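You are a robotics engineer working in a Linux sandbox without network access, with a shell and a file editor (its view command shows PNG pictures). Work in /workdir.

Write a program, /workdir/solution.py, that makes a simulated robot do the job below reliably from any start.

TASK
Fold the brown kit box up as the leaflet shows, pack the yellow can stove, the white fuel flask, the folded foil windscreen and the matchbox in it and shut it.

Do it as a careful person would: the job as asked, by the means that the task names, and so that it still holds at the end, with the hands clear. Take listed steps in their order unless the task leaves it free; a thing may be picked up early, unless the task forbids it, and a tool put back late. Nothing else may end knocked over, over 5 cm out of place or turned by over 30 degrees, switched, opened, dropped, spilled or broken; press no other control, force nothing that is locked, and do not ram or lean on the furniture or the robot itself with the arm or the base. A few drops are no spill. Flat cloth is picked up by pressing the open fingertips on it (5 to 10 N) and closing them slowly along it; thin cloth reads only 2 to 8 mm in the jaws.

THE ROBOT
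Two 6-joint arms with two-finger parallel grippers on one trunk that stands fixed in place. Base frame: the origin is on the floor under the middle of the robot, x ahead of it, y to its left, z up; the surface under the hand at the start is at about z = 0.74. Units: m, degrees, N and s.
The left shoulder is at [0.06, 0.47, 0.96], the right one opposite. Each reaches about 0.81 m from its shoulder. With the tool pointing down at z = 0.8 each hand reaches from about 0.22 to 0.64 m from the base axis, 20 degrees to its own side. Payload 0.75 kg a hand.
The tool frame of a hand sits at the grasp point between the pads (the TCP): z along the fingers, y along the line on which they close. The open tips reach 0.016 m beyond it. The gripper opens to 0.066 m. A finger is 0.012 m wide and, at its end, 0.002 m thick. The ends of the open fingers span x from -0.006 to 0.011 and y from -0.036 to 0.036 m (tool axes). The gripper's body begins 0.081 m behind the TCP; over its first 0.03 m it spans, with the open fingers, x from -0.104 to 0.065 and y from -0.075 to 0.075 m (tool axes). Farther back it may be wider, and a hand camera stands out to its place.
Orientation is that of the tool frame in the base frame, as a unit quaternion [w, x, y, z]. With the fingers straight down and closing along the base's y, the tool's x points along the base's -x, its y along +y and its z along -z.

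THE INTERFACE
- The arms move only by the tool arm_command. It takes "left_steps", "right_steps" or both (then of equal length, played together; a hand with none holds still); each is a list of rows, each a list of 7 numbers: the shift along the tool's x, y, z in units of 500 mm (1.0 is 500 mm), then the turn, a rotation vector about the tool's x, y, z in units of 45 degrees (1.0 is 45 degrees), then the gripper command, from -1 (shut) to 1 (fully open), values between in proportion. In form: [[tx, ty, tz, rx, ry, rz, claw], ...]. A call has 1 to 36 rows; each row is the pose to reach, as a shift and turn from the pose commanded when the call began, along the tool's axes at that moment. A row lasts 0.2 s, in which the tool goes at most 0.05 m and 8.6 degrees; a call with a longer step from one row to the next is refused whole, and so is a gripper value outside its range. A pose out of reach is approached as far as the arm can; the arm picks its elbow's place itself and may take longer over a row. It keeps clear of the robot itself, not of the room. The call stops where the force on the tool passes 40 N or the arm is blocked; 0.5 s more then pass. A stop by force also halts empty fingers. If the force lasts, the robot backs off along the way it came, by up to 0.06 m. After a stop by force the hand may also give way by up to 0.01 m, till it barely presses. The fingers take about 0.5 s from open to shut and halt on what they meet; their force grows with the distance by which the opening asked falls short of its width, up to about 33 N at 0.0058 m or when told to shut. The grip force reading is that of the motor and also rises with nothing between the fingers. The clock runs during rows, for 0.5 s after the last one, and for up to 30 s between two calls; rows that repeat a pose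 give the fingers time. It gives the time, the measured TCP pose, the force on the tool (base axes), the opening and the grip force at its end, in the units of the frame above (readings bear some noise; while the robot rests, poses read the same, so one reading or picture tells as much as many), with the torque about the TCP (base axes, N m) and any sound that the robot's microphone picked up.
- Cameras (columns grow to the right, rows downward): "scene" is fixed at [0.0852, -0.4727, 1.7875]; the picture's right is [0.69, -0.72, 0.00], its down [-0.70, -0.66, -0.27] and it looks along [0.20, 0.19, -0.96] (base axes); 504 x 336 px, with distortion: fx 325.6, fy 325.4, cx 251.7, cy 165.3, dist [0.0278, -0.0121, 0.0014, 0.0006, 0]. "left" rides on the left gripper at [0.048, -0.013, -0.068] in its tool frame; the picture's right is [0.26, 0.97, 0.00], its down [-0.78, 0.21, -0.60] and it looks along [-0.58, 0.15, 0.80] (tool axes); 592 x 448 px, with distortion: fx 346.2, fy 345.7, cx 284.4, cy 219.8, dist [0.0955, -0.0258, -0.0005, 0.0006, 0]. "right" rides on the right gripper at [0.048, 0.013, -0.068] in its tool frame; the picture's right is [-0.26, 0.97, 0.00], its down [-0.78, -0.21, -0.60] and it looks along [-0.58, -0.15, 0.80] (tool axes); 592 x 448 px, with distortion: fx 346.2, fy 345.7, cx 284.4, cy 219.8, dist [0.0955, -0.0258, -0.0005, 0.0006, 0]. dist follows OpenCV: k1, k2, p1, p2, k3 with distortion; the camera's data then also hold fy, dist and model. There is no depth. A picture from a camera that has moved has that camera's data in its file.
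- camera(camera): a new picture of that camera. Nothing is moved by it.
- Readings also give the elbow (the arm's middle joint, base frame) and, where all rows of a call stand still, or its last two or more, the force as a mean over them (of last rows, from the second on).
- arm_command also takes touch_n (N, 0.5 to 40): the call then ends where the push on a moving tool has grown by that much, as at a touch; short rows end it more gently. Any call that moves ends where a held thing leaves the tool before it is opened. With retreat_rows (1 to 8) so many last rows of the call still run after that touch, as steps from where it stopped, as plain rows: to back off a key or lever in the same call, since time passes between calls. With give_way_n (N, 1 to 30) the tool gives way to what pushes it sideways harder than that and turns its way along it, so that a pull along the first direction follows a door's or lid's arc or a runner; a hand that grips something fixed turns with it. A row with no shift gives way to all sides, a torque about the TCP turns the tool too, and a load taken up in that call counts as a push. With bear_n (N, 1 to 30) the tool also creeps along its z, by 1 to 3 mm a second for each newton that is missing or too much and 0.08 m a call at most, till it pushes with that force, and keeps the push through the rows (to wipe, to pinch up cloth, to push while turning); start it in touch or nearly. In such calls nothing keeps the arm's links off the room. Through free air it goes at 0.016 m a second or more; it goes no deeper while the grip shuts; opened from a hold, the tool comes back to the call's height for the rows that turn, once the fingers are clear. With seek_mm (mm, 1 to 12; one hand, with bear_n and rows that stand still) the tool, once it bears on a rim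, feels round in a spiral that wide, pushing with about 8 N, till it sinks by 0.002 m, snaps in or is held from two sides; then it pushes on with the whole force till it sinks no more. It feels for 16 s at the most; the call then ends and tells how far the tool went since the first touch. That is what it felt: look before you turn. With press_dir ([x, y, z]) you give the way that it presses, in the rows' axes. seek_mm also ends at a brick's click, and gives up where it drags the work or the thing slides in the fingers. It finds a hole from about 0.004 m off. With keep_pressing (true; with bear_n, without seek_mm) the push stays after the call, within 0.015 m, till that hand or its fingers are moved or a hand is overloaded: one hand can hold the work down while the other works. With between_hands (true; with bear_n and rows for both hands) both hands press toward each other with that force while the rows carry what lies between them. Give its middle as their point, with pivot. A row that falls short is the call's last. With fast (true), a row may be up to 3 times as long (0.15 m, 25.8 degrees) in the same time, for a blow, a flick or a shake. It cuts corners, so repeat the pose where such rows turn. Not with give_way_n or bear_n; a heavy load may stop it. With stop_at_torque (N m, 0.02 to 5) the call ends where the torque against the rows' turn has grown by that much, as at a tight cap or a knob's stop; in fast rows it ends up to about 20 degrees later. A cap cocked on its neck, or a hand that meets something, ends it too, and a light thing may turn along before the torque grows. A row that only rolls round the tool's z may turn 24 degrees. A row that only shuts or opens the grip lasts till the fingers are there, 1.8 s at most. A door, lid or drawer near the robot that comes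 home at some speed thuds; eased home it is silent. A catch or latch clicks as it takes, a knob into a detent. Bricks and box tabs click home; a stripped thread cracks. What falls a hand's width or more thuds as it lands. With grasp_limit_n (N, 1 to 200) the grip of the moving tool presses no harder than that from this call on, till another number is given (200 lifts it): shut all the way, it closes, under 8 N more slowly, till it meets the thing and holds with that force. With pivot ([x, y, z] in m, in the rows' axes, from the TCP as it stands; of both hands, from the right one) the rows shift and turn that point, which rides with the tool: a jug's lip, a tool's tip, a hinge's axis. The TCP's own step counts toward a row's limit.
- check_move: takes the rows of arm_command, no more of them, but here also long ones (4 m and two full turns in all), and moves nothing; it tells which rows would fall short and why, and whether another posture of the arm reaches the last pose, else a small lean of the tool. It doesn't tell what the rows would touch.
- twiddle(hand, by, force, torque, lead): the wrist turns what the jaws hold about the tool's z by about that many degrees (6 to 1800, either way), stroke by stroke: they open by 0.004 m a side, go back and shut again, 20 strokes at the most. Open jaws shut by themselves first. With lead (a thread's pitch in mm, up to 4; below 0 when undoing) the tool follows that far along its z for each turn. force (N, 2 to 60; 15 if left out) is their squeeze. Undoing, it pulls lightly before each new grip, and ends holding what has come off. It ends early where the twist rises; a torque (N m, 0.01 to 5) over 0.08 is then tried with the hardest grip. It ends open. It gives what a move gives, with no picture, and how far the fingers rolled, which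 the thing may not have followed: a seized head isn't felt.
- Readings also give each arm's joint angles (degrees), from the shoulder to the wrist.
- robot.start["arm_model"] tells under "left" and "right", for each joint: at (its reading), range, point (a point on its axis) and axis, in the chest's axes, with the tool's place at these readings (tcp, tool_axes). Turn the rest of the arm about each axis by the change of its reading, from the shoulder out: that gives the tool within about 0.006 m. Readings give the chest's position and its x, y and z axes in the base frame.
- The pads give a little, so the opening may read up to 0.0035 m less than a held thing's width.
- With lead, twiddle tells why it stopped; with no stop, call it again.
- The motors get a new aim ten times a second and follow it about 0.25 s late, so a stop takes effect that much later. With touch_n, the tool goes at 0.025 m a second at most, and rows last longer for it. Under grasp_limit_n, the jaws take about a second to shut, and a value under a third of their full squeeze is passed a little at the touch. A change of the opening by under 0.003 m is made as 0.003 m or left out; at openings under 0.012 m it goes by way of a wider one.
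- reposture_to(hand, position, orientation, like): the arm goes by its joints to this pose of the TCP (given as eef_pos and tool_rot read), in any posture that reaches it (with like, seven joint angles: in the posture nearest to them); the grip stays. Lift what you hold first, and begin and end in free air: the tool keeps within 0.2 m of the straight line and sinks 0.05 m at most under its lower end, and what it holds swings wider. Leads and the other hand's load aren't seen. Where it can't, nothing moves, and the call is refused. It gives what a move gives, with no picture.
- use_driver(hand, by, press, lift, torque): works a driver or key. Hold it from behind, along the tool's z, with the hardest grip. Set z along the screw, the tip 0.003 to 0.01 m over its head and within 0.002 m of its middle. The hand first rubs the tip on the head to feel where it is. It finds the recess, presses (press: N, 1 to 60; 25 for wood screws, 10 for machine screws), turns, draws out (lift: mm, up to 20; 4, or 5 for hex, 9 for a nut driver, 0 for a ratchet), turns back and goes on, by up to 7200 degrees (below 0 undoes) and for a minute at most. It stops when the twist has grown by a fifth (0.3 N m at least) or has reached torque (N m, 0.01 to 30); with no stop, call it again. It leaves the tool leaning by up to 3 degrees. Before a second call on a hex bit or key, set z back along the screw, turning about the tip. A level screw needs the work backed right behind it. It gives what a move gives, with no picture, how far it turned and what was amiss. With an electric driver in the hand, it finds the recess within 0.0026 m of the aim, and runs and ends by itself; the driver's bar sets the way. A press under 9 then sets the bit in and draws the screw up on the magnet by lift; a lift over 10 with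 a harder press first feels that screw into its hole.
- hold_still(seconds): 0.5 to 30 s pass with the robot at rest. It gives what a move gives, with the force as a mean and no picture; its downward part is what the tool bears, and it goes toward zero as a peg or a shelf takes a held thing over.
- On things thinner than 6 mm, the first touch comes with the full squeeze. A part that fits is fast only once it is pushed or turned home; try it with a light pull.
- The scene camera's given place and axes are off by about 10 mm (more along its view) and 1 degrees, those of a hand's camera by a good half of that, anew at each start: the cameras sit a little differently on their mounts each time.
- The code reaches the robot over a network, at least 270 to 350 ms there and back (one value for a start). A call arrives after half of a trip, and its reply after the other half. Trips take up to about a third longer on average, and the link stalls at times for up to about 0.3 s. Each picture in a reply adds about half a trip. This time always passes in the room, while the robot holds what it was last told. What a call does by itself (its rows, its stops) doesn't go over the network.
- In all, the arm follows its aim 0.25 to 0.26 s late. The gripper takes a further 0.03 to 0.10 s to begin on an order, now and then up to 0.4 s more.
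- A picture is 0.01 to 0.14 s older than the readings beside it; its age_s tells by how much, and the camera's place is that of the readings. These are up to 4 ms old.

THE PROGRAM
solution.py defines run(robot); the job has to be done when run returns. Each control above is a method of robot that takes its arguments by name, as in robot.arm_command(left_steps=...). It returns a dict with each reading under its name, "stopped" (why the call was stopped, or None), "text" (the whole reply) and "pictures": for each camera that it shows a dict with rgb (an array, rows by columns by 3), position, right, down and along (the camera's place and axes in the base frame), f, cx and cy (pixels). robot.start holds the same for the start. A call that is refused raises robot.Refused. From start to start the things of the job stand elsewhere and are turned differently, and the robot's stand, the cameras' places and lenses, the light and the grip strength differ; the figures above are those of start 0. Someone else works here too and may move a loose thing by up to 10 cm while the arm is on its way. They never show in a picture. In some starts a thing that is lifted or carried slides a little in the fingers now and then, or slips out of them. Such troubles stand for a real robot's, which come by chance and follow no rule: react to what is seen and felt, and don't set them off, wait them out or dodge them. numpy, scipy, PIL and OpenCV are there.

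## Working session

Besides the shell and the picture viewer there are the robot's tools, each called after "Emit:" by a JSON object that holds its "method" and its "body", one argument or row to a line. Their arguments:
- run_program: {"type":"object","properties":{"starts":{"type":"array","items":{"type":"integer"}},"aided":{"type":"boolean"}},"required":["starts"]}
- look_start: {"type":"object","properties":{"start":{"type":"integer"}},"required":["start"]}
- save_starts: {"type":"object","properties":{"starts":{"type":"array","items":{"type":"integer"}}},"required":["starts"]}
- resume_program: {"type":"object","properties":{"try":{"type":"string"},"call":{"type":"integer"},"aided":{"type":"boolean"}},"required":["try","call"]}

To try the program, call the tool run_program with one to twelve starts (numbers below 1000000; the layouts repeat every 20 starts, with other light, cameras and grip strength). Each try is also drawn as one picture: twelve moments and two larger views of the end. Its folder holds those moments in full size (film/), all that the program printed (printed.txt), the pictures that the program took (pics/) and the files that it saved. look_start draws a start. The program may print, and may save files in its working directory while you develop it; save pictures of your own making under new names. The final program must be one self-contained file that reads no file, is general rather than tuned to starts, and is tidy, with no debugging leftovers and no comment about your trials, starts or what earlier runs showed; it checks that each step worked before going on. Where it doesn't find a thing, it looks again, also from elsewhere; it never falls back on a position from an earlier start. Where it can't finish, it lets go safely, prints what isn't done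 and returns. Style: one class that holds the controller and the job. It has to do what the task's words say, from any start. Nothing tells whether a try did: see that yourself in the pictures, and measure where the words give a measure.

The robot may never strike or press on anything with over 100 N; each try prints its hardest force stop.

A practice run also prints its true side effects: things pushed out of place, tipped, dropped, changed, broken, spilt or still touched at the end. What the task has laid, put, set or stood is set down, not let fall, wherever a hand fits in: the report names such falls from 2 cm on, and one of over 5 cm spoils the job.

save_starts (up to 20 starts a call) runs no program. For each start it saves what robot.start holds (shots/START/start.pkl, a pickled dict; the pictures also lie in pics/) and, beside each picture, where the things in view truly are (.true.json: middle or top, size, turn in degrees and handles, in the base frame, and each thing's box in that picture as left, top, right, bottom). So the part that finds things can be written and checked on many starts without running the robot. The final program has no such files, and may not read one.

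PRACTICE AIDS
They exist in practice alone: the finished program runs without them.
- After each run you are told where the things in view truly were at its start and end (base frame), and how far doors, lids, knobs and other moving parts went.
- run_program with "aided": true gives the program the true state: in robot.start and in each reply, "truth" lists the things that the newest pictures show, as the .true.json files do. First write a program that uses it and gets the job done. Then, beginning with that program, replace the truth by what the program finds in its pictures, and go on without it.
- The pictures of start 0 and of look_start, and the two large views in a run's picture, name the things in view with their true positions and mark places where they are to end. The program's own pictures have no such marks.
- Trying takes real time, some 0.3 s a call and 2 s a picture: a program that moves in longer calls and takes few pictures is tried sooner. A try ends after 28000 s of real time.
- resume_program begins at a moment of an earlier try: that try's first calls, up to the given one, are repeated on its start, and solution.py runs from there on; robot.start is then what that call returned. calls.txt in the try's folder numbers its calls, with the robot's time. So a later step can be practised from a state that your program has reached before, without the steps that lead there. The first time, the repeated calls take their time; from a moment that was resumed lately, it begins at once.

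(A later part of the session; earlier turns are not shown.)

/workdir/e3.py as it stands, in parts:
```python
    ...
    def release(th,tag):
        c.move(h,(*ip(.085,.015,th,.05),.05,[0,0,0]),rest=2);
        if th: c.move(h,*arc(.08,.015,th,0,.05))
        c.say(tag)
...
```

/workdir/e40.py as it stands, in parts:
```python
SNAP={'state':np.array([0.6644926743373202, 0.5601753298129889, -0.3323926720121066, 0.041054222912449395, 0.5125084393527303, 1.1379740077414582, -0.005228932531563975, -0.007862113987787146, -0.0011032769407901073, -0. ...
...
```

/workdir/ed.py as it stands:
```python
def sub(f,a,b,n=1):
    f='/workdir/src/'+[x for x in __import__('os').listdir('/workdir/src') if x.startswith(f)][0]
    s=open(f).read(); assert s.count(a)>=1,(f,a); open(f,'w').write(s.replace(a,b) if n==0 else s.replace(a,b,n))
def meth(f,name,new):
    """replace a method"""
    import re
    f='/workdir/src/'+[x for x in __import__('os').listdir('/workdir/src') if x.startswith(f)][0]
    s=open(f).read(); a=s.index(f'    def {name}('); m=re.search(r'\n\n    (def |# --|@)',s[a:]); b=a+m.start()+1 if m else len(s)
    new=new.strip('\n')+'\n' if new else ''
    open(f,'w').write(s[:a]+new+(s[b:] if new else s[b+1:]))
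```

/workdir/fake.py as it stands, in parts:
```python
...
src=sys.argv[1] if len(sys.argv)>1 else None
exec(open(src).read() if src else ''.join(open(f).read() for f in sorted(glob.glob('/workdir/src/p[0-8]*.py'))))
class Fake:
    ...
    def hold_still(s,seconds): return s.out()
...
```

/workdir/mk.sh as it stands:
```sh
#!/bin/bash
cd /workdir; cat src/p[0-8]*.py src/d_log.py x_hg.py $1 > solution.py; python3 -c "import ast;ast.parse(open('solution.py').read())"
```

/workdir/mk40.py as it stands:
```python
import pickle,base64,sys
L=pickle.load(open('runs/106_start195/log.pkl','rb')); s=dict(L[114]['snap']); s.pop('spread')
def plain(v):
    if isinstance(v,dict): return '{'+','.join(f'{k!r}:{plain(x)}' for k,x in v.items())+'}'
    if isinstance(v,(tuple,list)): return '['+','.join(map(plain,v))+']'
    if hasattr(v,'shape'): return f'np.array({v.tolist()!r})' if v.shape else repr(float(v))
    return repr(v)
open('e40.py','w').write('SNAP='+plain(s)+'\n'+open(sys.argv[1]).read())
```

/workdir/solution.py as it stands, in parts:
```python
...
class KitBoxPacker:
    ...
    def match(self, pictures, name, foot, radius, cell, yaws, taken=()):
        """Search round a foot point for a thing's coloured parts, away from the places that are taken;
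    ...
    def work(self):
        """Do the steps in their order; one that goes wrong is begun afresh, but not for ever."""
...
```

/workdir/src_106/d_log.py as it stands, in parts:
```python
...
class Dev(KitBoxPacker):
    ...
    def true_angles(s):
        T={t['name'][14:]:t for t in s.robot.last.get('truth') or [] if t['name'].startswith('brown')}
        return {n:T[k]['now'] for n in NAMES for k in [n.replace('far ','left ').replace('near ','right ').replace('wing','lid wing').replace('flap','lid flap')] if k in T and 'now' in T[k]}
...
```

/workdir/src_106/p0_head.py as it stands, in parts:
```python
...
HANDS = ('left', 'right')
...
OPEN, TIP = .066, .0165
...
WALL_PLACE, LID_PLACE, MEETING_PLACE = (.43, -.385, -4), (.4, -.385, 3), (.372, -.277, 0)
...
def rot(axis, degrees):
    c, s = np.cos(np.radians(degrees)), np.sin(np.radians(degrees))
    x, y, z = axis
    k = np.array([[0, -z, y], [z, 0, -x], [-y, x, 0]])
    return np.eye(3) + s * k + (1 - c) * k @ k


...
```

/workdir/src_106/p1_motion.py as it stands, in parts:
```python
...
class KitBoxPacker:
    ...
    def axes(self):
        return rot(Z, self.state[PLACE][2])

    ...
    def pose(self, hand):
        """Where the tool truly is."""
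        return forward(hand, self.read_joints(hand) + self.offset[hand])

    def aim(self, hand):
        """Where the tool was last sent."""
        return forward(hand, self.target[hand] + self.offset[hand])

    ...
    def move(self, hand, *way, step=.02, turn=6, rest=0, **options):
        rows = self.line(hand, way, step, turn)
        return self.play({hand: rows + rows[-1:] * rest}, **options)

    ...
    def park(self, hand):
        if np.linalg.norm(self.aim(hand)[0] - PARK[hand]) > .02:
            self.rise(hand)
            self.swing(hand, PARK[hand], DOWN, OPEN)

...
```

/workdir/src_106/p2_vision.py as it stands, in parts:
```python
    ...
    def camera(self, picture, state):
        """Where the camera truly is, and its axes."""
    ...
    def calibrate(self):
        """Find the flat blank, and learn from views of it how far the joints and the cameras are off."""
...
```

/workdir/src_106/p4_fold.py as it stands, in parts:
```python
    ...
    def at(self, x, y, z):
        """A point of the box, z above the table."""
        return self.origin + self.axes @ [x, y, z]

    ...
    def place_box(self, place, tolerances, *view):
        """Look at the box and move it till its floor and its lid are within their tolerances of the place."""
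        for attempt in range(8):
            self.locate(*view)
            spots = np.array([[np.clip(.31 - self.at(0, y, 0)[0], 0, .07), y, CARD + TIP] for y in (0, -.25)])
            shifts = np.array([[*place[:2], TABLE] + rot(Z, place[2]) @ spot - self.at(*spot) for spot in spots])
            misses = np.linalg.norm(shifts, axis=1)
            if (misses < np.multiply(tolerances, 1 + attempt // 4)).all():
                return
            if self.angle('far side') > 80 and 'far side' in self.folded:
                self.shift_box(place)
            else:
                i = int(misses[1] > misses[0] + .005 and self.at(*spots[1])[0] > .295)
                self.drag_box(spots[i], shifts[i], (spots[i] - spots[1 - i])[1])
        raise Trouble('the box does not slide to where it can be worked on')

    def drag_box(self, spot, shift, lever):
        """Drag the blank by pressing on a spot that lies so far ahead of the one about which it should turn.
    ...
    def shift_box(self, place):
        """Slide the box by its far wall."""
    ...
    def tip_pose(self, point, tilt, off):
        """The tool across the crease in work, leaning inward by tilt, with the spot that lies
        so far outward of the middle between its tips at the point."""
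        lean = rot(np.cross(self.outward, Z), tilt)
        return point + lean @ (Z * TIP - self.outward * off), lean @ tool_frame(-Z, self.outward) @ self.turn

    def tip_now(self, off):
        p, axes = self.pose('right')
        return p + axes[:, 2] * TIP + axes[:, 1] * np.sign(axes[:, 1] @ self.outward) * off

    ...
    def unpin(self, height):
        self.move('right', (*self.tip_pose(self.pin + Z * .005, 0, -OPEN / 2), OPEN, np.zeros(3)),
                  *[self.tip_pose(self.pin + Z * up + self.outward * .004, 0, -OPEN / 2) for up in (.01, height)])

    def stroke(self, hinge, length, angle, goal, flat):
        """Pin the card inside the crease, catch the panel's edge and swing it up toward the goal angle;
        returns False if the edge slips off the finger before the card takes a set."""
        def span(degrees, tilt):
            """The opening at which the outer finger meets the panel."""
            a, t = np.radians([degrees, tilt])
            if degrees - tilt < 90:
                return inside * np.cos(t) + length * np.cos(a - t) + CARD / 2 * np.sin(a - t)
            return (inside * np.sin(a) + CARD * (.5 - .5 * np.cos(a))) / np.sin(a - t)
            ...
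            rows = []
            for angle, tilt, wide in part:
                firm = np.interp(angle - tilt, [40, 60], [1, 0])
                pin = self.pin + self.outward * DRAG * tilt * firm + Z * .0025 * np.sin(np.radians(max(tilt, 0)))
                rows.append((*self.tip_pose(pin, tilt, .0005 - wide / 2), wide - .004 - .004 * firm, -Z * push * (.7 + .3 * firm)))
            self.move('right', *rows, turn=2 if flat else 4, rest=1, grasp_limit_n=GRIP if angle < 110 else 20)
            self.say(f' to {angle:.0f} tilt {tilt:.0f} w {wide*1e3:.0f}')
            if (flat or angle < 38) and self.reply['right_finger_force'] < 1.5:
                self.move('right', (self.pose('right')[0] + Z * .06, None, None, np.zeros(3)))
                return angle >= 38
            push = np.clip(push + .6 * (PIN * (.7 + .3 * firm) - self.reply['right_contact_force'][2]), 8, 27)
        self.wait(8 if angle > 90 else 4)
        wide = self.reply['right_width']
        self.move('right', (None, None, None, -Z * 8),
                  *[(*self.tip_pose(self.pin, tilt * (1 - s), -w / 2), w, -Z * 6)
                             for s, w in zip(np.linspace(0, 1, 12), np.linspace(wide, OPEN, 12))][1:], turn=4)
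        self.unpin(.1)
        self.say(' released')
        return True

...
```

```bash
cd /workdir && cat > ed50.py <<'E'
from ed import *
sub('p4',"""                self.move('right', (self.pose('right')[0] + Z * .06, None, None, np.zeros(3)))
                return angle >= 38
""","""                self.pin = self.tip_now(-self.reply['right_width'] / 2)
                self.release(tilt, 4)
                return angle >= 38
""")
sub('p4',"""        wide = self.reply['right_width']
        self.move('right', (None, None, None, -Z * 8),
                  *[(*self.tip_pose(self.pin, tilt * (1 - s), -w / 2), w, -Z * 6)
                             for s, w in zip(np.linspace(0, 1, 12), np.linspace(wide, OPEN, 12))][1:], turn=4)
        self.unpin(.1)
""","""        self.release(tilt, 6)
""")
sub('p4',"""    def stroke(self,""",'''    def release(self, tilt, force):
        """Open the hand and roll it upright on its inner tip before lifting it; a tilted tip can catch in a crease."""
        way = zip(np.linspace(tilt, 0, 12), np.linspace(self.reply['right_width'], OPEN, 12))
        self.move('right', (None, None, None, -Z * (force + 2)),
                  *[(*self.tip_pose(self.pin, t, -w / 2), w, -Z * force) for t, w in way][1:], turn=4)
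        self.unpin(.1)

    def stroke(self,''')
sub('p4',"""                i = int(misses[1] > misses[0] + .005 and self.at(*spots[1])[0] > .295)
                self.drag_box(spots[i], shifts[i], (spots[i] - spots[1 - i])[1])
""","""                i = int(misses[1] > misses[0] + .005 and self.at(*spots[1])[0] > .295)
                self.drag_box(spots[i], shifts[i], (spots[i] - spots[1 - i])[1])
""")
sub('p4',"""                self.shift_box(place)
            else:
""","""                self.shift_box(place)
            elif shifts[1, 0] < -.07 and shifts[0, 1] < -.03:    # draw the lid in first, clear of what lies beyond it
                self.drag_box(spots[1], shifts[1] - Y * shifts[0, 1], spots[1, 1])
            else:
""")
E
PYTHONPATH=/workdir python3 ed50.py && cat > e40b.py <<'E'
def job(c):
    for k,v in SNAP.items(): setattr(c,k,v)
    c.outward=c.axes@X; c.turn=np.eye(3)
    if c.tip_pose(c.origin,40,0)[1][:,1]@c.aim('right')[1][:,1]<0: c.turn=rot(Z,180)
    c.pin=c.tip_now(-c.reply['right_width']/2); c.release(40,4)
    b=c.robot.th['brown kit box']; print(b['centre'],b['yaw'],c.true_angles().get('far side'))
_run=run
def run(robot):
    robot.start['pictures']={h:dict(right=X,down=Y,along=Z,position=np.zeros(3),rgb=0) for h in HANDS}
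    _run(robot)
E
python3 mk40.py e40b.py && ./mk.sh e40.py
cat > e41.py <<'E'
def job(c):
    c.tips=lambda t:None
    c.calibrate(); c.started=True
    d=c.drag_box
    def drag(*a): d(*a); c.park('right'); c.robot.camera(camera='scene'); print([t['centre'] for n,t in c.robot.th.items() if 'shirt' in n])
    c.drag_box=drag
    c.place_box(WALL_PLACE,(.03,.045),(.0965,.05),.3,-90); c.park('right'); c.robot.camera(camera='scene')
_run=run
def run(robot):
    robot.start.update(robot.hold_still(seconds=.5))
    robot.start['pictures']={h:robot.camera(camera=h)['pictures'][h] for h in HANDS}
    _run(robot)
E
```

```text
(no output)
```

Emit:
{"method": "resume_program", "body": {
  "try": "106_start195",
  "call": 114,
  "aided": true
}}

```text
start 195: the program ran to its end; ended at 251 s after 2 calls; force stops 0; side effects: none; picture: runs/109_start195/film.png
truly, at the start (base frame, m): brown kit box middle [0.414, -0.28, 0.741], turned 166.0 degrees; yellow can stove middle [0.344, 0.195, 0.772], turned 24.0 degrees; brown kit box inside top [0.413, -0.281, 0.743], turned 166.0 degrees; white fuel flask middle [0.417, 0.129, 0.761], turned 24.0 degrees; folded foil windscreen middle [0.452, 0.052, 0.758], turned 24.0 degrees; matchbox middle [0.421, 0.23, 0.757], turned 114.0 degrees; brown kit box right front ear middle [0.324, -0.131, 0.741], turned to -0.0 degrees (shut 90.0, open 0.0); brown kit box wall top middle [0.451, -0.131, 0.741], turned to -0.0 degrees (shut 90.0, open 0.0); brown kit box inner wall middle [0.458, -0.102, 0.741], turned to -0.0 degrees (shut 90.0, open 0.0); brown kit box front wall middle [0.443, -0.16, 0.741], turned to -0.0 degrees (shut 90.0, open 0.0); brown kit box right side middle [0.294, -0.25, 0.741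], turned to 0.0 degrees (shut 90.0, open 0.0); kit goods board middle [0.415, 0.134, 0.75], turned 24.0 degrees; brown kit box left front ear middle [0.563, -0.19, 0.741], turned to -0.0 degrees (shut 90.0, open 0.0); brown kit box left side middle [0.533, -0.309, 0.741], turned to 0.0 degrees (shut 90.0, open 0.0); brown kit box back wall middle [0.384, -0.399, 0.741], turned to -0.0 degrees (shut 90.0, open 0.0); brown kit box left back ear middle [0.504, -0.428, 0.741], turned to 0.0 degrees (shut 90.0, open 0.0)
truly, at the end (base frame, m): brown kit box middle [0.429, -0.397, 0.742], turned 177.0 degrees; yellow can stove middle [0.344, 0.195, 0.772], turned 24.0 degrees; white fuel flask middle [0.417, 0.129, 0.761], turned 24.0 degrees; folded foil windscreen middle [0.452, 0.052, 0.758], turned 24.0 degrees; matchbox middle [0.421, 0.23, 0.757], turned 114.0 degrees; brown kit box left side middle [0.551, -0.403, 0.748], turned to 14.6 degrees (shut 90.0, open 0.0); brown kit box left front ear middle [0.557, -0.281, 0.748], turned to -0.0 degrees (shut 90.0, open 0.0); brown kit box front wall middle [0.436, -0.274, 0.742], turned to 0.6 degrees (shut 90.0, open 0.0); brown kit box wall top middle [0.437, -0.244, 0.742], turned to 0.6 degrees (shut 90.0, open 0.0); box leaflet middle [0.721, -0.278, 0.873], turned -78.0 degrees; brown kit box inner wall middle [0.439, -0.215, 0.743], turned to 0.5 degrees (shut 90.0, open 0.0); brown kit box left back ear middle [0.545, -0.526, 0.749], turned to 1.2 degrees (shut 90.0, open 0.0); brown kit box back wall middle [0.423, -0.52, 0.742], turned to -0.0 degrees (shut 90.0, open 0.0); brown kit box right side middle [0.306, -0.391, 0.742], turned to -0.0 degrees (shut 90.0, open 0.0); brown kit box right front ear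 middle [0.313, -0.268, 0.742], turned to 0.1 degrees (shut 90.0, open 0.0); kit goods board middle [0.415, 0.134, 0.75], turned 24.0 degrees
truly, parts that move: brown kit box right front ear turns from 90 (shut) to 0 (open) degrees: -0 at the start, -0 to 0.1 on the way, 0.1 at the end; brown kit box wall top turns from 90 (shut) to 0 (open) degrees: -0 at the start, -0 to 0.6 on the way, 0.6 at the end; brown kit box inner wall turns from 90 (shut) to 0 (open) degrees: -0 at the start, -0 to 0.5 on the way, 0.5 at the end; brown kit box front wall turns from 90 (shut) to 0 (open) degrees: -0 at the start, -0 to 0.6 on the way, 0.6 at the end; brown kit box right side turns from 90 (shut) to 0 (open) degrees: 0 at the start, 0 to 0 on the way, -0 at the end; brown kit box left front ear turns from 90 (shut) to 0 (open) degrees: -0 at the start, -0 to -0 on the way, -0 at the end; brown kit box left side turns from 90 (shut) to 0 (open) degrees: 0 at the start, 0 to 14.8 on the way, 14.6 at the end; brown kit box back wall turns from 90 (shut) to 0 (open) degrees: -0 at the start, -0 to -0 on the way, -0 at the end
[0.429, -0.397, 0.742] 177.0 14.6
```

```bash
cd /workdir && ./mk.sh e41.py
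```

```text
(no output)
```

Emit:
{"method": "resume_program", "body": {
  "try": "106_start193",
  "call": 1,
  "aided": true
}}

```text
start 193: the program ran to its end; ended at 140 s after 71 calls; force stops 0; side effects: camp tee was pushed out of place; picture: runs/110_start193/film.png
truly, at the start (base frame, m): brown kit box middle [0.455, -0.21, 0.741], turned -155.0 degrees; yellow can stove middle [0.556, 0.184, 0.772], turned -88.0 degrees; brown kit box inside top [0.456, -0.212, 0.743], turned -155.0 degrees; white fuel flask middle [0.468, 0.141, 0.761], turned -88.0 degrees; folded foil windscreen middle [0.383, 0.138, 0.758], turned -88.0 degrees; matchbox middle [0.56, 0.099, 0.757], turned 2.0 degrees; brown kit box front wall middle [0.403, -0.098, 0.741], turned to -0.0 degrees (shut 90.0, open 0.0); brown kit box wall top middle [0.39, -0.071, 0.741], turned to 0.0 degrees (shut 90.0, open 0.0); brown kit box right front ear middle [0.292, -0.151, 0.741], turned to -0.0 degrees (shut 90.0, open 0.0); brown kit box right side middle [0.343, -0.262, 0.741], turned to 0.0 degrees (shut 90.0, open 0.0); brown kit box inner wall middle [0.378, -0.044, 0.741], turned to 0.0 degrees (shut 90.0, open 0.0); brown kit box left front ear middle [0.515, -0.047, 0.742], turned to -0.0 degrees (shut 90.0, open 0.0); kit goods board middle [0.473, 0.141, 0.75], turned -88.0 degrees; brown kit box left side middle [0.567, -0.158, 0.741], turned to 0.0 degrees (shut 90.0, open 0.0); brown kit box back wall middle [0.507, -0.322, 0.742], turned to 0.2 degrees (shut 90.0, open 0.0); brown kit box right back ear middle [0.395, -0.373, 0.741], turned to 0.0 degrees (shut 90.0, open 0.0)
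truly, at the end (base frame, m): brown kit box middle [0.401, -0.391, 0.742], turned 180.0 degrees; yellow can stove middle [0.556, 0.184, 0.772], turned -88.0 degrees; brown kit box inside top [0.401, -0.393, 0.743], turned 180.0 degrees; white fuel flask middle [0.468, 0.141, 0.761], turned -88.0 degrees; folded foil windscreen middle [0.383, 0.138, 0.758], turned -88.0 degrees; matchbox middle [0.56, 0.099, 0.757], turned 2.0 degrees; brown kit box back wall middle [0.401, -0.514, 0.742], turned to 0.1 degrees (shut 90.0, open 0.0); brown kit box right back ear middle [0.278, -0.514, 0.742], turned to 0.3 degrees (shut 90.0, open 0.0); brown kit box right side middle [0.278, -0.391, 0.742], turned to 0.1 degrees (shut 90.0, open 0.0); brown kit box lid middle [0.401, -0.632, 0.743], turned to 0.7 degrees (shut 90.0, open 0.0); brown kit box left back ear middle [0.524, -0.514, 0.742], turned to 0.0 degrees (shut 90.0, open 0.0); brown kit box right lid wing middle [0.288, -0.636, 0.743], turned to 0.1 degrees (shut 90.0, open 0.0); brown kit box left side middle [0.524, -0.391, 0.742], turned to 0.0 degrees (shut 90.0, open 0.0); brown kit box front wall middle [0.401, -0.268, 0.742], turned to -0.0 degrees (shut 90.0, open 0.0); kit goods board middle [0.473, 0.141, 0.75], turned -88.0 degrees; brown kit box left lid wing middle [0.514, -0.636, 0.743], turned to 0.0 degrees (shut 90.0, open 0.0)
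truly, parts that move: brown kit box front wall turns from 90 (shut) to 0 (open) degrees: -0 at the start, -0 to 0.1 on the way, -0 at the end; brown kit box wall top turns from 90 (shut) to 0 (open) degrees: 0 at the start, 0 to 0 on the way, 0 at the end; brown kit box right front ear turns from 90 (shut) to 0 (open) degrees: -0 at the start, -0 to -0 on the way, 0 at the end; brown kit box right side turns from 90 (shut) to 0 (open) degrees: 0 at the start, 0 to 0.1 on the way, 0.1 at the end; brown kit box inner wall turns from 90 (shut) to 0 (open) degrees: 0 at the start, 0 to 0 on the way, 0 at the end; brown kit box left front ear turns from 90 (shut) to 0 (open) degrees: -0 at the start, -0 to -0 on the way, -0 at the end; brown kit box left side turns from 90 (shut) to 0 (open) degrees: 0 at the start, 0 to 0 on the way, 0 at the end; brown kit box back wall turns from 90 (shut) to 0 (open) degrees: 0.2 at the start, -0 to 0.3 on the way, 0.1 at the end
[[0.6, -0.554, 0.764]]
[[0.6, -0.554, 0.764]]
[[0.586, -0.661, 0.758]]
```

```bash
cd /workdir; cut -c1-170 runs/110_start193/out.txt | tail -12
```

```text
V#22 l .91 p0,0,0 e-2.9,4.2,0.8 
V#24 l .88 p0,0,0 e1.6,-2.1,-0.5 
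V#26 l .90 p0,0,0 e-0.4,0.6,0.1 
V#28 l .86 .87 .86 p0,0,0 e0.2,0.0,-0.2 
V#31 r .91 p0,0,0 e-0.4,2.7,0.0 
#36 slid e[5 1 2] F[10 2 9] w0.0/20 b[316 -219]18   
V#41 r .40 .42 .43! p60,8,-7 e60.0,8.5,-7.0 
V#43 r .49 .49 .90 p60,8,-7 e0.3,1.7,-0.1 
#50 slid e[1 17 1] F[-3 7 14] w0.0/21 b[425 -365]13   
V#55 r .86 .86 .86 p2,-15,-0 e1.1,1.9,0.4 
#61 slid e[3 5 1] F[9 -1 4] w0.0/19 b[403 -393]0   
V#66 r .88 p-9,5,6 e1.8,2.3,0.1 
```

View /workdir/runs/110_start193/film.png

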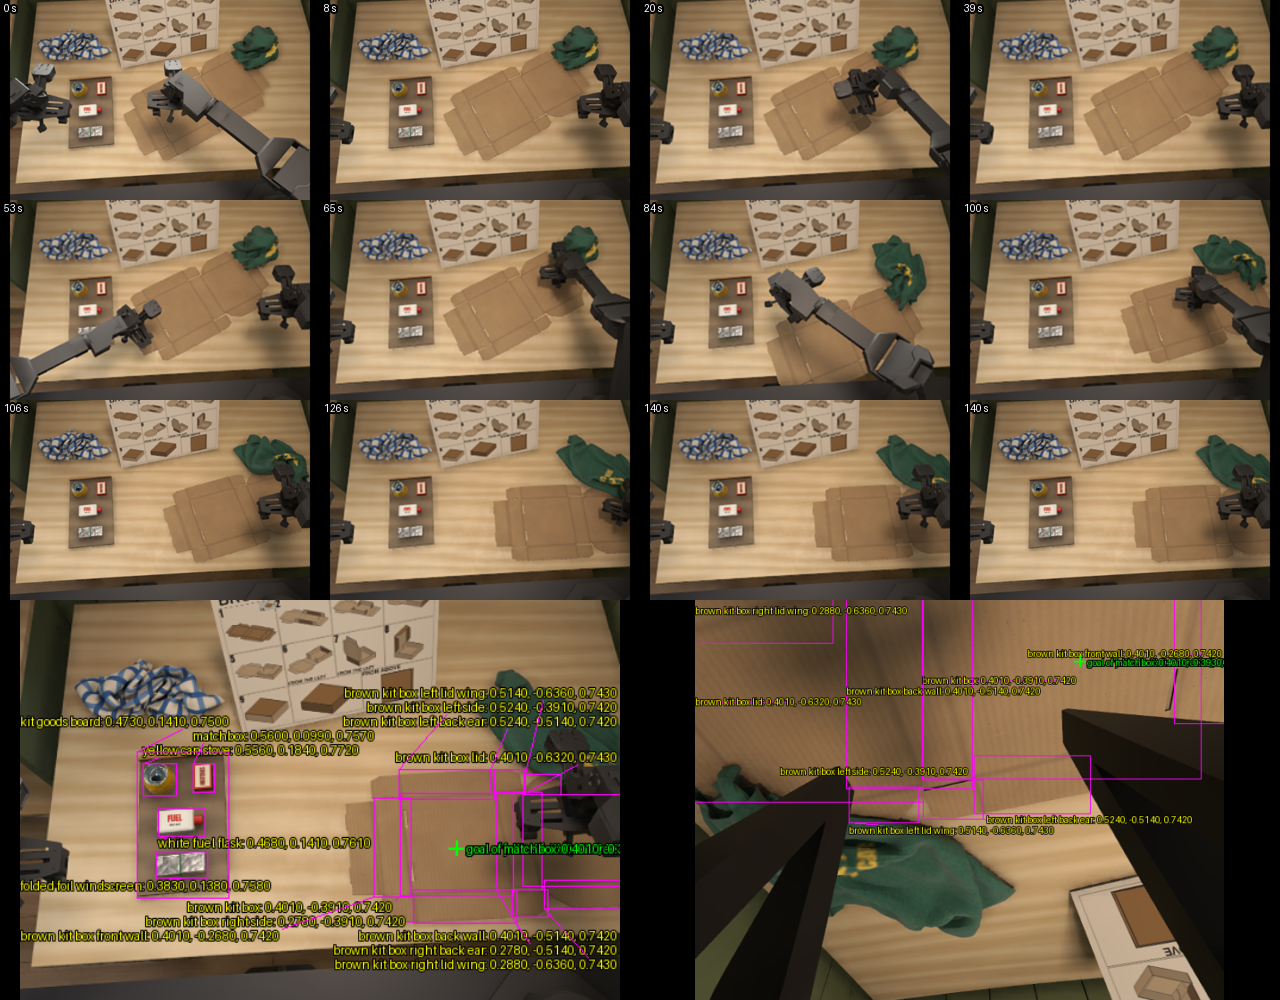

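```bash
cd /workdir; grep -n "STEP\|TROUBLE" runs/106_start194/out.txt | cut -c1-60; awk '/STEP fold_front/,/STEP fold_lid/' runs/106_start194/out.txt | tail -42 | cut -c1-130; awk '/STEP pack/,0' runs/106_start194/out.txt | cut -c1-110; grep '!' runs/106_start194/out.txt | cut -c1-120
```

```text
1:#0 STEP calibrate e[0 0 0] F[-0 0 -1] w65.9/0 b[323 -178]1
13:#30 STEP fold_sides e[-1 -0 -2] F[5 1 -0] w65.9/0 b[323 -
88:#302 STEP fold_ears e[2 -0 -1] F[2 2 -3] w65.5/0 b[469 -3
107:#361 STEP fold_front e[0 -3 -4] F[0 -2 -5] w65.9/0 b[421
185:#575 STEP fold_lid_edges e[-1 -1 -6] F[0 1 -5] w0.0/15 b
273:#847 STEP pack e[-1 3 -2] F[-1 1 -4] w65.9/0 b[428 -386]
331:#1034 STEP close e[0 -1 -3] F[9 2 -1] w65.9/0 b[428 -386
#474  to 47 tilt 42 w 63 e[-3 -6 -2] F[-3 -2 26] w57.6/8 b[420 -422]-6 F=40 T=4 I=100 SR=85 eRF=80  
#477  released e[0 -2 -5] F[0 -0 -6] w64.8/0 b[420 -424]-6 F=16 T=2 I=93 eRF=79  
V#479 r .88 p5,-0,-0 e3.9,0.7,-0.2 F:15/16
#484 shifted e[-1 -1 -6] F[0 -1 -5] w30.2/0 b[422 -392]-4   
V#486 r .88 p3,4,-1 e3.6,0.4,-0.8 
#494  to 32 tilt 13 w 63 e[-4 -4 -0] F[-2 0 19] w63.4/8 b[421 -395]-4 F=31  
#495  to 47 tilt 27 w 62 e[-3 -6 -1] F[-2 -2 22] w60.8/8 b[421 -395]-4 F=46 SR=83 SL=85 eRF=80  
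#496  to 62 tilt 40 w 61 e[-3 -4 -2] F[-4 -1 27] w54.4/7 b[421 -396]-4 F=56 SR=82 eRF=82 eLF=84  
#499  released e[1 -1 -5] F[1 -1 -6] w65.9/0 b[421 -399]-4 F=30 eRF=79 eLF=82  
V#501 r .87 p4,0,-1 e3.1,0.6,-0.6 F:30/30
#509  to 51 tilt 16 w 58 e[-2 -9 -2] F[-1 -3 17] w51.1/3 b[420 -402]-4 F=64 SL=83 eRF=84 eLF=84  
#510  to 65 tilt 28 w 57 e[-2 -12 -3] F[-7 -6 31] w47.5/0 b[420 -402]-4 F=78 eRF=87 eLF=87  
#511  to 79 tilt 40 w 54 e[-0 -12 -3] F[-4 -6 24] w45.4/0 b[422 -400]-4 F=89 eRF=89 eLF=90  
#514  released e[-0 -1 -4] F[-0 -0 -5] w65.9/0 b[422 -401]-4 F=49 eRF=80 eLF=82  
V#516 r .90 p2,-4,-1 e1.7,0.6,-0.8 F:50/49
V#518 r .89 p2,1,-1 e1.6,1.3,-0.7 
#523 shifted e[-1 -1 -5] F[0 -1 -6] w30.2/0 b[365 -286]0 F=47 SL=86 eLF=84  
V#525 r .90 p2,6,-1 e0.2,-0.0,-0.7 
V#529 l .79 .79 .79 p0,-0,-1 e-0.1,0.5,-0.6 
V#531 l .83 .83 .83 p-0,1,-1 e-0.2,0.6,-0.7 
#540 stood e[-2 -0 -1] F[0 2 21] w47.9/0 b[365 -287]0 F=91 SR=81 SL=84 eRF=92 eLF=94  
#541 eased e[-2 0 -0] F[-0 2 20] w49.7/0 b[365 -287]0 F=89 eRF=90 eLF=90  
#546 thumb on e[0 -4 11] F[-6 11 3] w0.0/17 b[365 -287]0   
#547 thumb 10 e[-3 -1 3] F[4 -11 13] w0.0/16 b[365 -287]0 T=5 I=110  
#548 unpinned 37 e[1 0 -3] F[-0 -2 -4] w65.9/0 b[366 -286]0 I=116 SR=83 B=-2  
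#549 over e[1 1 -1] F[-5 -6 2] w46.1/0 b[363 -287]-2 TILT2 I=118 B=-3  
#550 swept 30 e[-0 1 -1] F[8 7 -1] w36.4/1 b[362 -287]-2 TILT3 I=120  
#551 swept 60 e[2 1 6] F[-13 -9 13] w28.8/14 b[364 -284]-1 TILT2 T=17 I=123 SR=85  
#552 swept 90 e[3 -1 5] F[-8 -8 9] w19.8/15 b[365 -282]-1 TILT3 T=34 I=125 SR=87 SL=87  
#553 squeezed e[3 2 3] F[-2 -3 4] w14.4/13 b[365 -281]-1 TILT5 T=45 I=124  
#553  e[-2 2 -3] F[1 -6 12] w0.0/17 b[365 -281]-1 TILT5   
#554 thumb 25 e[-2 4 -0] F[-4 10 25] w0.0/17 b[365 -281]-1 TILT3 T=56 I=122  
#557 thumb 32 e[-3 5 -1] F[0 0 31] w0.0/17 b[364 -280]-1 TILT4 T=64 I=115 SR=88 SL=88  
#557  e[2 5 2] F[-3 -1 12] w9.0/11 b[364 -280]-1 TILT4   
#560 thumb 35 e[-3 7 -3] F[1 -2 34] w0.0/17 b[364 -279]-2 TILT5 T=82 I=98  
#560  e[2 6 -0] F[-1 -2 14] w9.7/13 b[364 -279]-2 TILT5   
#565 latched? e[-1 3 -3] F[0 1 -5] w29.9/0 b[363 -279]-2 T=81  
V#567 r .88 p2,-6,1 e2.7,-0.9,-0.3 
#573 pressed e[-1 -2 -0] F[1 0 30] w0.0/15 b[363 -279]-2 T=83  
#574 held e[-1 -2 -0] F[-4 -3 29] w0.0/16 b[364 -279]-2 T=85 I=95  
#575 off e[-1 -1 -6] F[0 1 -5] w0.0/15 b[363 -280]-2 T=84  
#575 STEP fold_lid_edges e[-1 -1 -6] F[0 1 -5] w0.0/15 b[363 -280]-2   
#847 STEP pack e[-1 3 -2] F[-1 1 -4] w65.9/0 b[428 -386]3   
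V#849 r .85 .84 .82 p2,1,-0 e4.3,-1.7,-0.4 
G#859 stove 0.41 at 0.350,0.138 e2,3,-89
G#861 stove 0.80 at 0.351,0.137 e3,2,-89
G#861 flask 0.71 at 0.448,0.163 e5,4,1
G#861 matchbox 0.46 at 0.364,0.222 e3,4,1
G#863 matchbox 0.77 at 0.363,0.222 e2,4,1
G#863 windscreen 0.41 at 0.529,0.152 e2,6,5
G#865 windscreen 0.75 at 0.529,0.150 e2,4,1
G#867 stove 0.81 at 0.348,0.135 e0,-0,-89
G#872 stove 0.82 at 0.347,0.136 e-1,1,-89
#873 down e[-1 0 1] F[1 -1 3] w65.9/0 b[428 -386]3   
#874 gripped e[-1 1 0] F[-1 1 2] w57.2/8 b[428 -386]3   
#881 set e[-1 0 1] F[-6 8 8] w56.9/8 b[428 -386]3   
V#886 r .86 .86 .86 p4,-2,-0 e5.5,-1.4,-0.5 
G#889 stove 0.79 at 0.318,-0.002 e1,2,49
G#894 stove 0.79 at 0.317,-0.002 e0,2,49
#897 down e[-1 0 -3] F[-3 -5 -2] w65.9/0 b[428 -386]3   
#898 gripped e[-1 1 -1] F[-5 -7 0] w56.9/8 b[428 -386]3   
#907 set e[-4 1 -1] F[-4 0 9] w56.9/8 b[428 -386]3   
G#912 matchbox 0.77 at 0.362,0.222 e1,4,1
G#917 matchbox 0.74 at 0.361,0.222 e0,4,1
#918 down e[0 1 -2] F[-1 -0 3] w53.6/0 b[428 -386]3  F~93 z-1 
#919 gripped e[-2 2 -4] F[-1 0 1] w35.6/3 b[428 -386]3  F~93 z-1 
#927 set e[-0 -1 1] F[-3 3 6] w35.6/3 b[428 -386]3  F~93 z-1 
V#932 r .88 p5,-1,-0 e3.7,0.2,-0.2 
G#934 matchbox 0.75 at 0.319,0.001 e1,3,1
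G#939 matchbox 0.68 at 0.319,0.001 e1,3,1
#940 down e[0 -0 -0] F[0 0 4] w54.0/0 b[428 -386]3   
#941 gripped e[0 -1 -1] F[-2 -5 4] w35.6/3 b[428 -386]3   
#946 set e[-3 -3 0] F[-2 -2 3] w35.6/4 b[428 -386]3   
G#951 flask 0.87 at 0.443,0.162 e0,3,1
G#956 flask 0.83 at 0.443,0.162 e0,3,1
#957 down e[0 0 1] F[-0 -1 4] w65.9/0 b[428 -386]3  F~93 z-1 
#958 gripped e[-0 0 1] F[1 1 5] w45.4/7 b[428 -386]3  F~93 z-1 
#965 set e[2 -0 4] F[-3 6 11] w45.7/8 b[428 -386]3  F~93 z-1 
V#970 r .88 p4,0,-0 e3.4,0.3,-0.2 
G#972 flask 0.84 at 0.322,-0.003 e2,0,1
G#977 flask 0.86 at 0.322,-0.003 e2,0,1
#978 down e[0 -1 2] F[2 1 3] w65.9/0 b[428 -386]3   
#979 gripped e[-0 -1 -1] F[4 6 4] w45.4/7 b[428 -386]3   
#985 set e[-1 -1 0] F[-0 0 4] w45.4/7 b[428 -386]3   
G#990 windscreen 0.78 at 0.527,0.148 e-0,2,1
G#995 windscreen 0.75 at 0.527,0.148 e-0,2,1
#997 down e[-0 0 -1] F[-13 8 3] w59.4/0 b[428 -386]3  F~93 z-1 
#998 gripped e[0 -0 -1] F[-6 5 2] w38.9/4 b[428 -386]3  F~93 z-1 
#1005 set e[-0 1 1] F[0 2 5] w38.9/4 b[428 -386]3   
V#1011 r .86 .87 .88 p3,0,-0 e3.5,0.4,-0.1 
G#1013 windscreen 0.74 at 0.319,0.002 e2,3,-1
G#1018 windscreen 0.77 at 0.319,0.003 e2,4,-1
#1019 down e[0 -2 -1] F[-0 -1 3] w59.4/0 b[428 -386]3   
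#1020 gripped e[-1 -2 -3] F[1 2 3] w38.9/3 b[428 -386]3   
#1026 set e[-3 -0 -1] F[3 0 3] w38.9/4 b[428 -386]3   
V#1030 r .89 p3,0,-0 e3.5,-0.0,-0.1 
G#1034 stove 0.56 at 0.388,-0.427 e8,4,75
G#1034 flask 0.72 at 0.470,-0.425 e11,4,3
G#1034 matchbox 0.76 at 0.377,-0.356 e6,2,1
G#1034 windscreen 0.69 at 0.459,-0.346 e6,4,2
#1034 STEP close e[0 -1 -3] F[9 2 -1] w65.9/0 b[428 -386]3   
V#1036 r .89 p3,-0,-0 e3.3,-0.5,-0.1 
#1041 shifted e[-1 -0 -4] F[0 -1 -5] w30.2/0 b[366 -287]0   
V#1043 r .90 p1,7,-1 e2.4,-1.0,-0.2 
#1050 holding e[-2 -2 1] F[2 -8 9] w1.8/27 b[368 -288]0   
V#1052 r .90 p0,-1,-0 e1.4,-1.2,-0.9 
#1056 raised 40 e[-1 -0 -2] F[-7 -2 -1] w2.2/12 b[369 -286]0 L=15 fl=94  
#1057 raised 76 e[-0 -2 -1] F[-8 -5 -0] w2.2/11 b[369 -286]0 T=82 I=97 eRB=87 L=19 fl=65  
#1058 raised 112 e[-2 1 2] F[-8 -7 2] w2.9/13 b[369 -286]0 eRB=89 L=22 fl=34  
#1062 released e[-1 0 0] F[-0 -1 -5] w30.2/0 b[369 -286]0 eRB=84 L=8 fl=76  
V#1064 r .90 p0,-2,-1 e3.5,-0.4,-0.8 
#1066 behind e[-1 -1 -1] F[0 -2 3] w0.0/14 b[369 -286]0 B=37  
#1067 54 e[0 -2 -1] F[-7 -4 2] w0.0/13 b[369 -286]0 eRB=90 L=52  
#1068 forked e[-0 -1 -1] F[-8 -6 0] w63.7/0 b[369 -286]0   
#1069 tucked e[-1 1 -0] F[-7 -5 1] w32.8/0 b[369 -286]0 L=60 fl=110  
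#1070 left off e[-1 1 -0] F[-5 -5 2] w32.8/1 b[369 -286]0   
#1072 in e[0 0 -1] F[-8 -10 3] w20.5/4 b[369 -286]-1 L=80 fl=136  
#1075 level e[-1 2 -3] F[7 7 -3] w40.3/1 b[368 -288]0 L=85 fl=92  
#1077 down e[-1 0 -2] F[-1 -0 -4] w15.8/0 b[369 -297]0 L=93 fl=87  
#1079 off e[-0 1 -4] F[-1 -0 -6] w15.8/0 b[369 -297]0   
V#1082 r .83 .83 .83 p4,11,-1 e2.3,-0.4,-0.8 L:96/93
#1085 DONE e[-1 -1 -2] F[-0 2 1] w65.5/0 b[369 -297]0 F=90 T=82 I=97 SR=89 SL=89 eRF=90 eRB=90 B=88 L=93 wL=94
```

```bash
cd /workdir && awk '/STEP fold_front/,/STEP fold_lid/' runs/106_start193/out.txt | tail -32 | cut -c1-130; grep -n "limit at" runs/106_start193/out.txt | cut -c1-170
```

```text
V#547 r .91 p-4,1,1 e-1.5,0.6,-0.1 
V#549 r .89 p-2,1,-0 e-1.3,0.1,0.1 
#555 slid e[7 -10 -1] F[-1 -9 16] w0.0/0 b[390 -302]-4 F=46  
V#558 r .92 p-12,18,4 e-2.3,-0.1,0.0 
#565 slid e[6 -9 -0] F[-3 -9 13] w0.0/21 b[381 -279]-3   
V#568 r .92 p-5,2,1 e-0.5,-0.5,0.8 
V#572 l .80 .80 .81 p-1,-0,1 e-0.2,0.3,0.9 
V#574 l .89 p-0,0,1 e-0.4,-0.1,0.8 
#586 stood e[-3 -3 -1] F[1 3 13] w48.0/0 b[381 -283]-4 F=91 SR=84 eRF=96 eLF=94  
#587 eased e[-3 -2 -0] F[3 2 14] w50.2/0 b[381 -283]-4 F=89 eRF=90 eLF=89  
#592 thumb on e[2 -3 8] F[-5 14 5] w0.0/7 b[381 -283]-4 I=102  
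#593 thumb 10 e[-7 -4 2] F[3 -9 14] w0.0/8 b[381 -283]-4 T=5 I=114  
#594 unpinned 37 e[3 -1 3] F[-1 -2 -4] w65.8/0 b[381 -282]-4 I=117 SL=83  
#595 over e[3 1 4] F[-9 -9 2] w45.3/0 b[380 -283]-4 TILT2 B=-2  
#596 swept 30 e[0 1 1] F[8 8 -6] w36.5/0 b[380 -283]-5 TILT2 I=118  
#597 swept 60 e[2 1 10] F[-10 -8 13] w26.4/14 b[381 -281]-4 TILT3 T=13 I=123 SL=85 B=-3  
#598 swept 90 e[4 -1 10] F[-10 -8 10] w20.8/13 b[383 -279]-4 TILT4 T=26 I=125 SR=86 SL=86  
#599 squeezed e[4 1 8] F[-9 -8 8] w16.6/14 b[383 -278]-4 TILT5 F=90 T=37 B=-5  
#599  e[-5 -1 -1] F[2 -5 16] w0.0/7 b[383 -278]-4 TILT5   
#600 thumb 25 e[-5 2 1] F[-2 9 28] w0.0/7 b[383 -278]-4 TILT5 T=51 I=123 SR=87 SL=87  
#603 thumb 31 e[-5 3 -0] F[-2 3 35] w0.0/7 b[382 -277]-4 TILT6 T=63 I=116  
#603  e[4 6 6] F[-1 -1 8] w9.4/11 b[382 -277]-4 TILT6   
#606 thumb 31 e[-6 3 -1] F[-1 2 32] w0.0/7 b[381 -277]-5 TILT6 T=76 I=104  
#606  e[4 6 5] F[3 4 10] w9.8/12 b[381 -277]-5 TILT6   
#609 thumb 33 e[-7 3 -2] F[-1 -1 36] w0.0/7 b[380 -276]-5 TILT5 T=83 I=97 SR=89 SL=89  
#609  e[3 6 2] F[0 1 14] w9.8/12 b[380 -276]-5 TILT5   
#614 latched? e[0 3 3] F[0 -0 -5] w30.0/0 b[380 -276]-5 T=82  
V#616 r .89 p1,-7,2 e1.2,-1.8,0.4 
#621 pressed e[-1 -2 -0] F[-1 -1 28] w0.0/12 b[380 -276]-5 T=83  
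#622 held e[-1 -2 -0] F[-1 -0 29] w0.0/12 b[380 -276]-5 I=96  
#623 off e[0 -1 -5] F[-1 0 -5] w0.0/12 b[380 -276]-5   
#623 STEP fold_lid_edges e[0 -1 -5] F[-1 0 -5] w0.0/12 b[380 -276]-5   
16:#39 slid e[0 0 0] F[-8 -0 -0] w0.0/0 b[456 -211]25    ol passed its limit at 68 N (the readings are from after the stop); the com
119:#406  to 45 tilt 40 w 55 e[0 0 0] F[-2 -1 -0] w50.0/0 b[449 -410]-8 I=12   ol passed its limit at 40 N (the readings are from after the stop); the com
205:#657  released e[0 0 0] F[-2 1 -2] w64.1/0 b[402 -383]1 fl=21   ol passed its limit at 40 N (the readings are from after the stop); the com
```

```bash
cd /workdir && cat > final.py <<'E'
import glob,re,ast
t=''.join(open(f).read().rstrip('\n')+'\n'+('\n\n' if 'p0' in f else '') for f in sorted(glob.glob('src/p[0-8]*.py')))
out=[]
for l in t.split('\n'):
    if re.match(r'\s*self\.(say|sayg|tips|pic)\(|\s*self\.support = ',l):
        for s in ast.parse(l.strip()).body: assert re.match(r'self\.(say|sayg|tips|pic|support|edges|trial)\b',ast.unparse(s)),l
    else: out.append(l)
t='\n'.join(out)+'\n\ndef run(robot):\n    KitBoxPacker(robot).work()\n'
t=re.sub(r'\n{4,}','\n\n\n',t)
assert not re.search(r'\.(say|sayg|tips|pic)\(',t)
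ast.parse(t); open('solution.py','w').write(t)
for i,l in enumerate(t.split('\n'),1):
    if len(l)>120: print(i,len(l),l.strip()[:200])
names=set(re.findall(r'def (\w+)',t))|set(re.findall(r'\b[A-Z_]{3,}\b',t))
print('unused',[n for n in names if len(re.findall(r'\b'+n+r'\b',t))<2], t.count('\n'))
E
python3 final.py; python3 -m pyflakes solution.py 2>&1 | head
```

```text
260 125 flanks = [np.take_along_axis(light, (np.arange(len(offsets)) + s * aside).clip(0, len(offsets) - 1), 1) for s in (-1, 1)]
287 123 'windscreen': [('pale', oblong(-.046, .046, .018), .006, .018), ('green', oblong(-.002, .002, .018), .018, .018)],
288 123 'matchbox': [('red', oblong(-.0265, .0265, .018), .015, .017), ('cream', oblong(-.022, .022, .0145), .017, .017)],
526 139 return p + axes @ (place + arm[6:9]) + play[:3], from_rotvec(np.radians(play[3:])) @ axes @ from_rotvec(np.radians(arm[9:])) @ turn
541 125 picture.update(hand=name, joints=inverse(name, picture['position'] - axes @ place, axes, self.read_joints(name)))
564 125 width = np.where(MARK_CREASE, 1.6 * np.abs(above), facing) / np.hypot(facing, above) * CARD * picture['f'] / distance
570 121 local = MARK_PLACE + np.where(MARK_CREASE[:, None], corner, np.outer(np.sign(above) * (kind != 1), Z)) * CARD / 2
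582 123 return project(picture, self.camera(picture, state), (turns[panel] @ local[..., None])[..., 0] + shifts[panel])
605 130 slopes = np.array([((pixels_in(state + nudge * 1e-3) - pixels) * normals).sum(1) * 1e3 / s if s else np.zeros(len(pixels))
618 123 odds = np.where(free, np.log(.3 + .7 * gaussian_filter1d(weight, max(blur / 2.5, 1), axis=1) / clutter), 0)
730 130 best.append((score.max(), *(np.unravel_index(score.argmax(), score.shape) + np.array([40, 70])) * cell + corner, yaw))
787 126 for share, farther, turn in ((1, 0, bearing), (.6, .04, bearing / 2 + 30), (.5, .04, -60), (.4, .1, 70), (.4, .1, 0)):
811 122 for spot, *view in (((0, 0), .3, 0, 0), ((0, .08), .24, 70, 0), ((0, .05), .28, 100, 20), ((0, 0), .26, 135, -15),
812 132 ((0, .1), .2, -40, -10), ((0, -.1), .28, -100, 20), ((0, -.27), .24, -70, 0), ((0, -.25), .28, 0, -20)):
845 128 maps = [self.mosaic(pictures, part[0], foot[:2] - (half + n) * cell, 2 * (half + n) + 1, cell, level) for part in parts]
881 132 return self.match(pictures, name, self.ground(foot), .02 if turns == 1 else .008, .0008, range(yaw - 8, yaw + 9, 2)[:turns])
1093 123 self.move('right', (*self.tip_pose(self.pin, tilt, .0005 - wide / 2), wide - .006), grasp_limit_n=GRIP, rest=3)
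1102 128 goal = min(goal, 90 + steepest + np.degrees(np.arcsin(min((inside * np.cos(np.radians(steepest)) - CARD) / length, 1))))
1117 131 rows.append((*self.tip_pose(pin, tilt, .0005 - wide / 2), wide - .004 - .004 * firm, -Z * push * (.7 + .3 * firm)))
1130 126 view = (crease[0], crease[1] * .75) if outward[0] else (0, crease[1] + min(outward[1], 0) * .05), .3, -90 * outward[0]
1142 123 slipped = not self.stroke(self.at(*crease, 0), length, angle + lead, goal, angle < 7 and not lead) and not lead
1168 123 self.move('right', (None, None, None, -Z * 6), *[pose(a) for a in np.linspace(start, 145, 19)], turn=8, rest=1)
1231 127 *[self.fork(t, depth - .002, w) for t, w in zip(np.linspace(26, 14, 7), np.linspace(wide, OPEN, 7))], rest=1)
1232 129 self.move('right', *[self.fork(t, np.interp(t, [-20, 14], [.014, depth - .002]), OPEN) for t in np.linspace(10, -20, 8)],
1238 123 return self.fork(tilt, .039 * np.sin(a) - across * np.tan(np.radians(tilt)), across / np.cos(np.radians(tilt)))
1261 124 self.move('left', (None, None, None, np.zeros(3)), (self.aim('left')[0] + Z * .033,), self.thumb_pose(.07, back=.1))
1336 126 cost = self.grip_cost(hand, name, foot, yaw + turn, pitch, roll) + 2 * (turn % 90 > 0 and name != 'stove')
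1350 121 return np.linalg.norm(np.maximum(np.abs((point - foot) @ rot(Z, yaw))[:2] - np.array(GOODS[name][0][:2]) / 2, 0))
1458 123 return [name for name, (foot, _) in self.goods.items() if np.abs((foot - self.origin) @ self.axes)[:2].max() > .08]
1534 123 pushing = [pose(back + (90 - back) * s, lid + (40 - lid) * s, along=.11 + .025 * s) for s in np.linspace(0, 1, 10)]
1536 125 forking = [pose(90, 54, -42, w) for w in np.linspace(0, .064, 9)] + [pose(90, 54, t, .064) for t in range(-40, 7, 5)]
1550 125 self.move('right', *[pose(90, 81, t, w) for t, w in zip(np.linspace(46, 0, 10), np.linspace(.034, .04, 10))], rest=1)
1551 128 self.move('right', *[pose(90, 81, -3, w) for w in np.linspace(.04, .016, 5)], pose(90, 90, -3, .016), step=.006, rest=1)
unused ['MORPH_ELLIPSE', 'BORDER_CONSTANT', 'INTER_LINEAR', '__init__'] 1644
python3.13: No module named pyflakes
```

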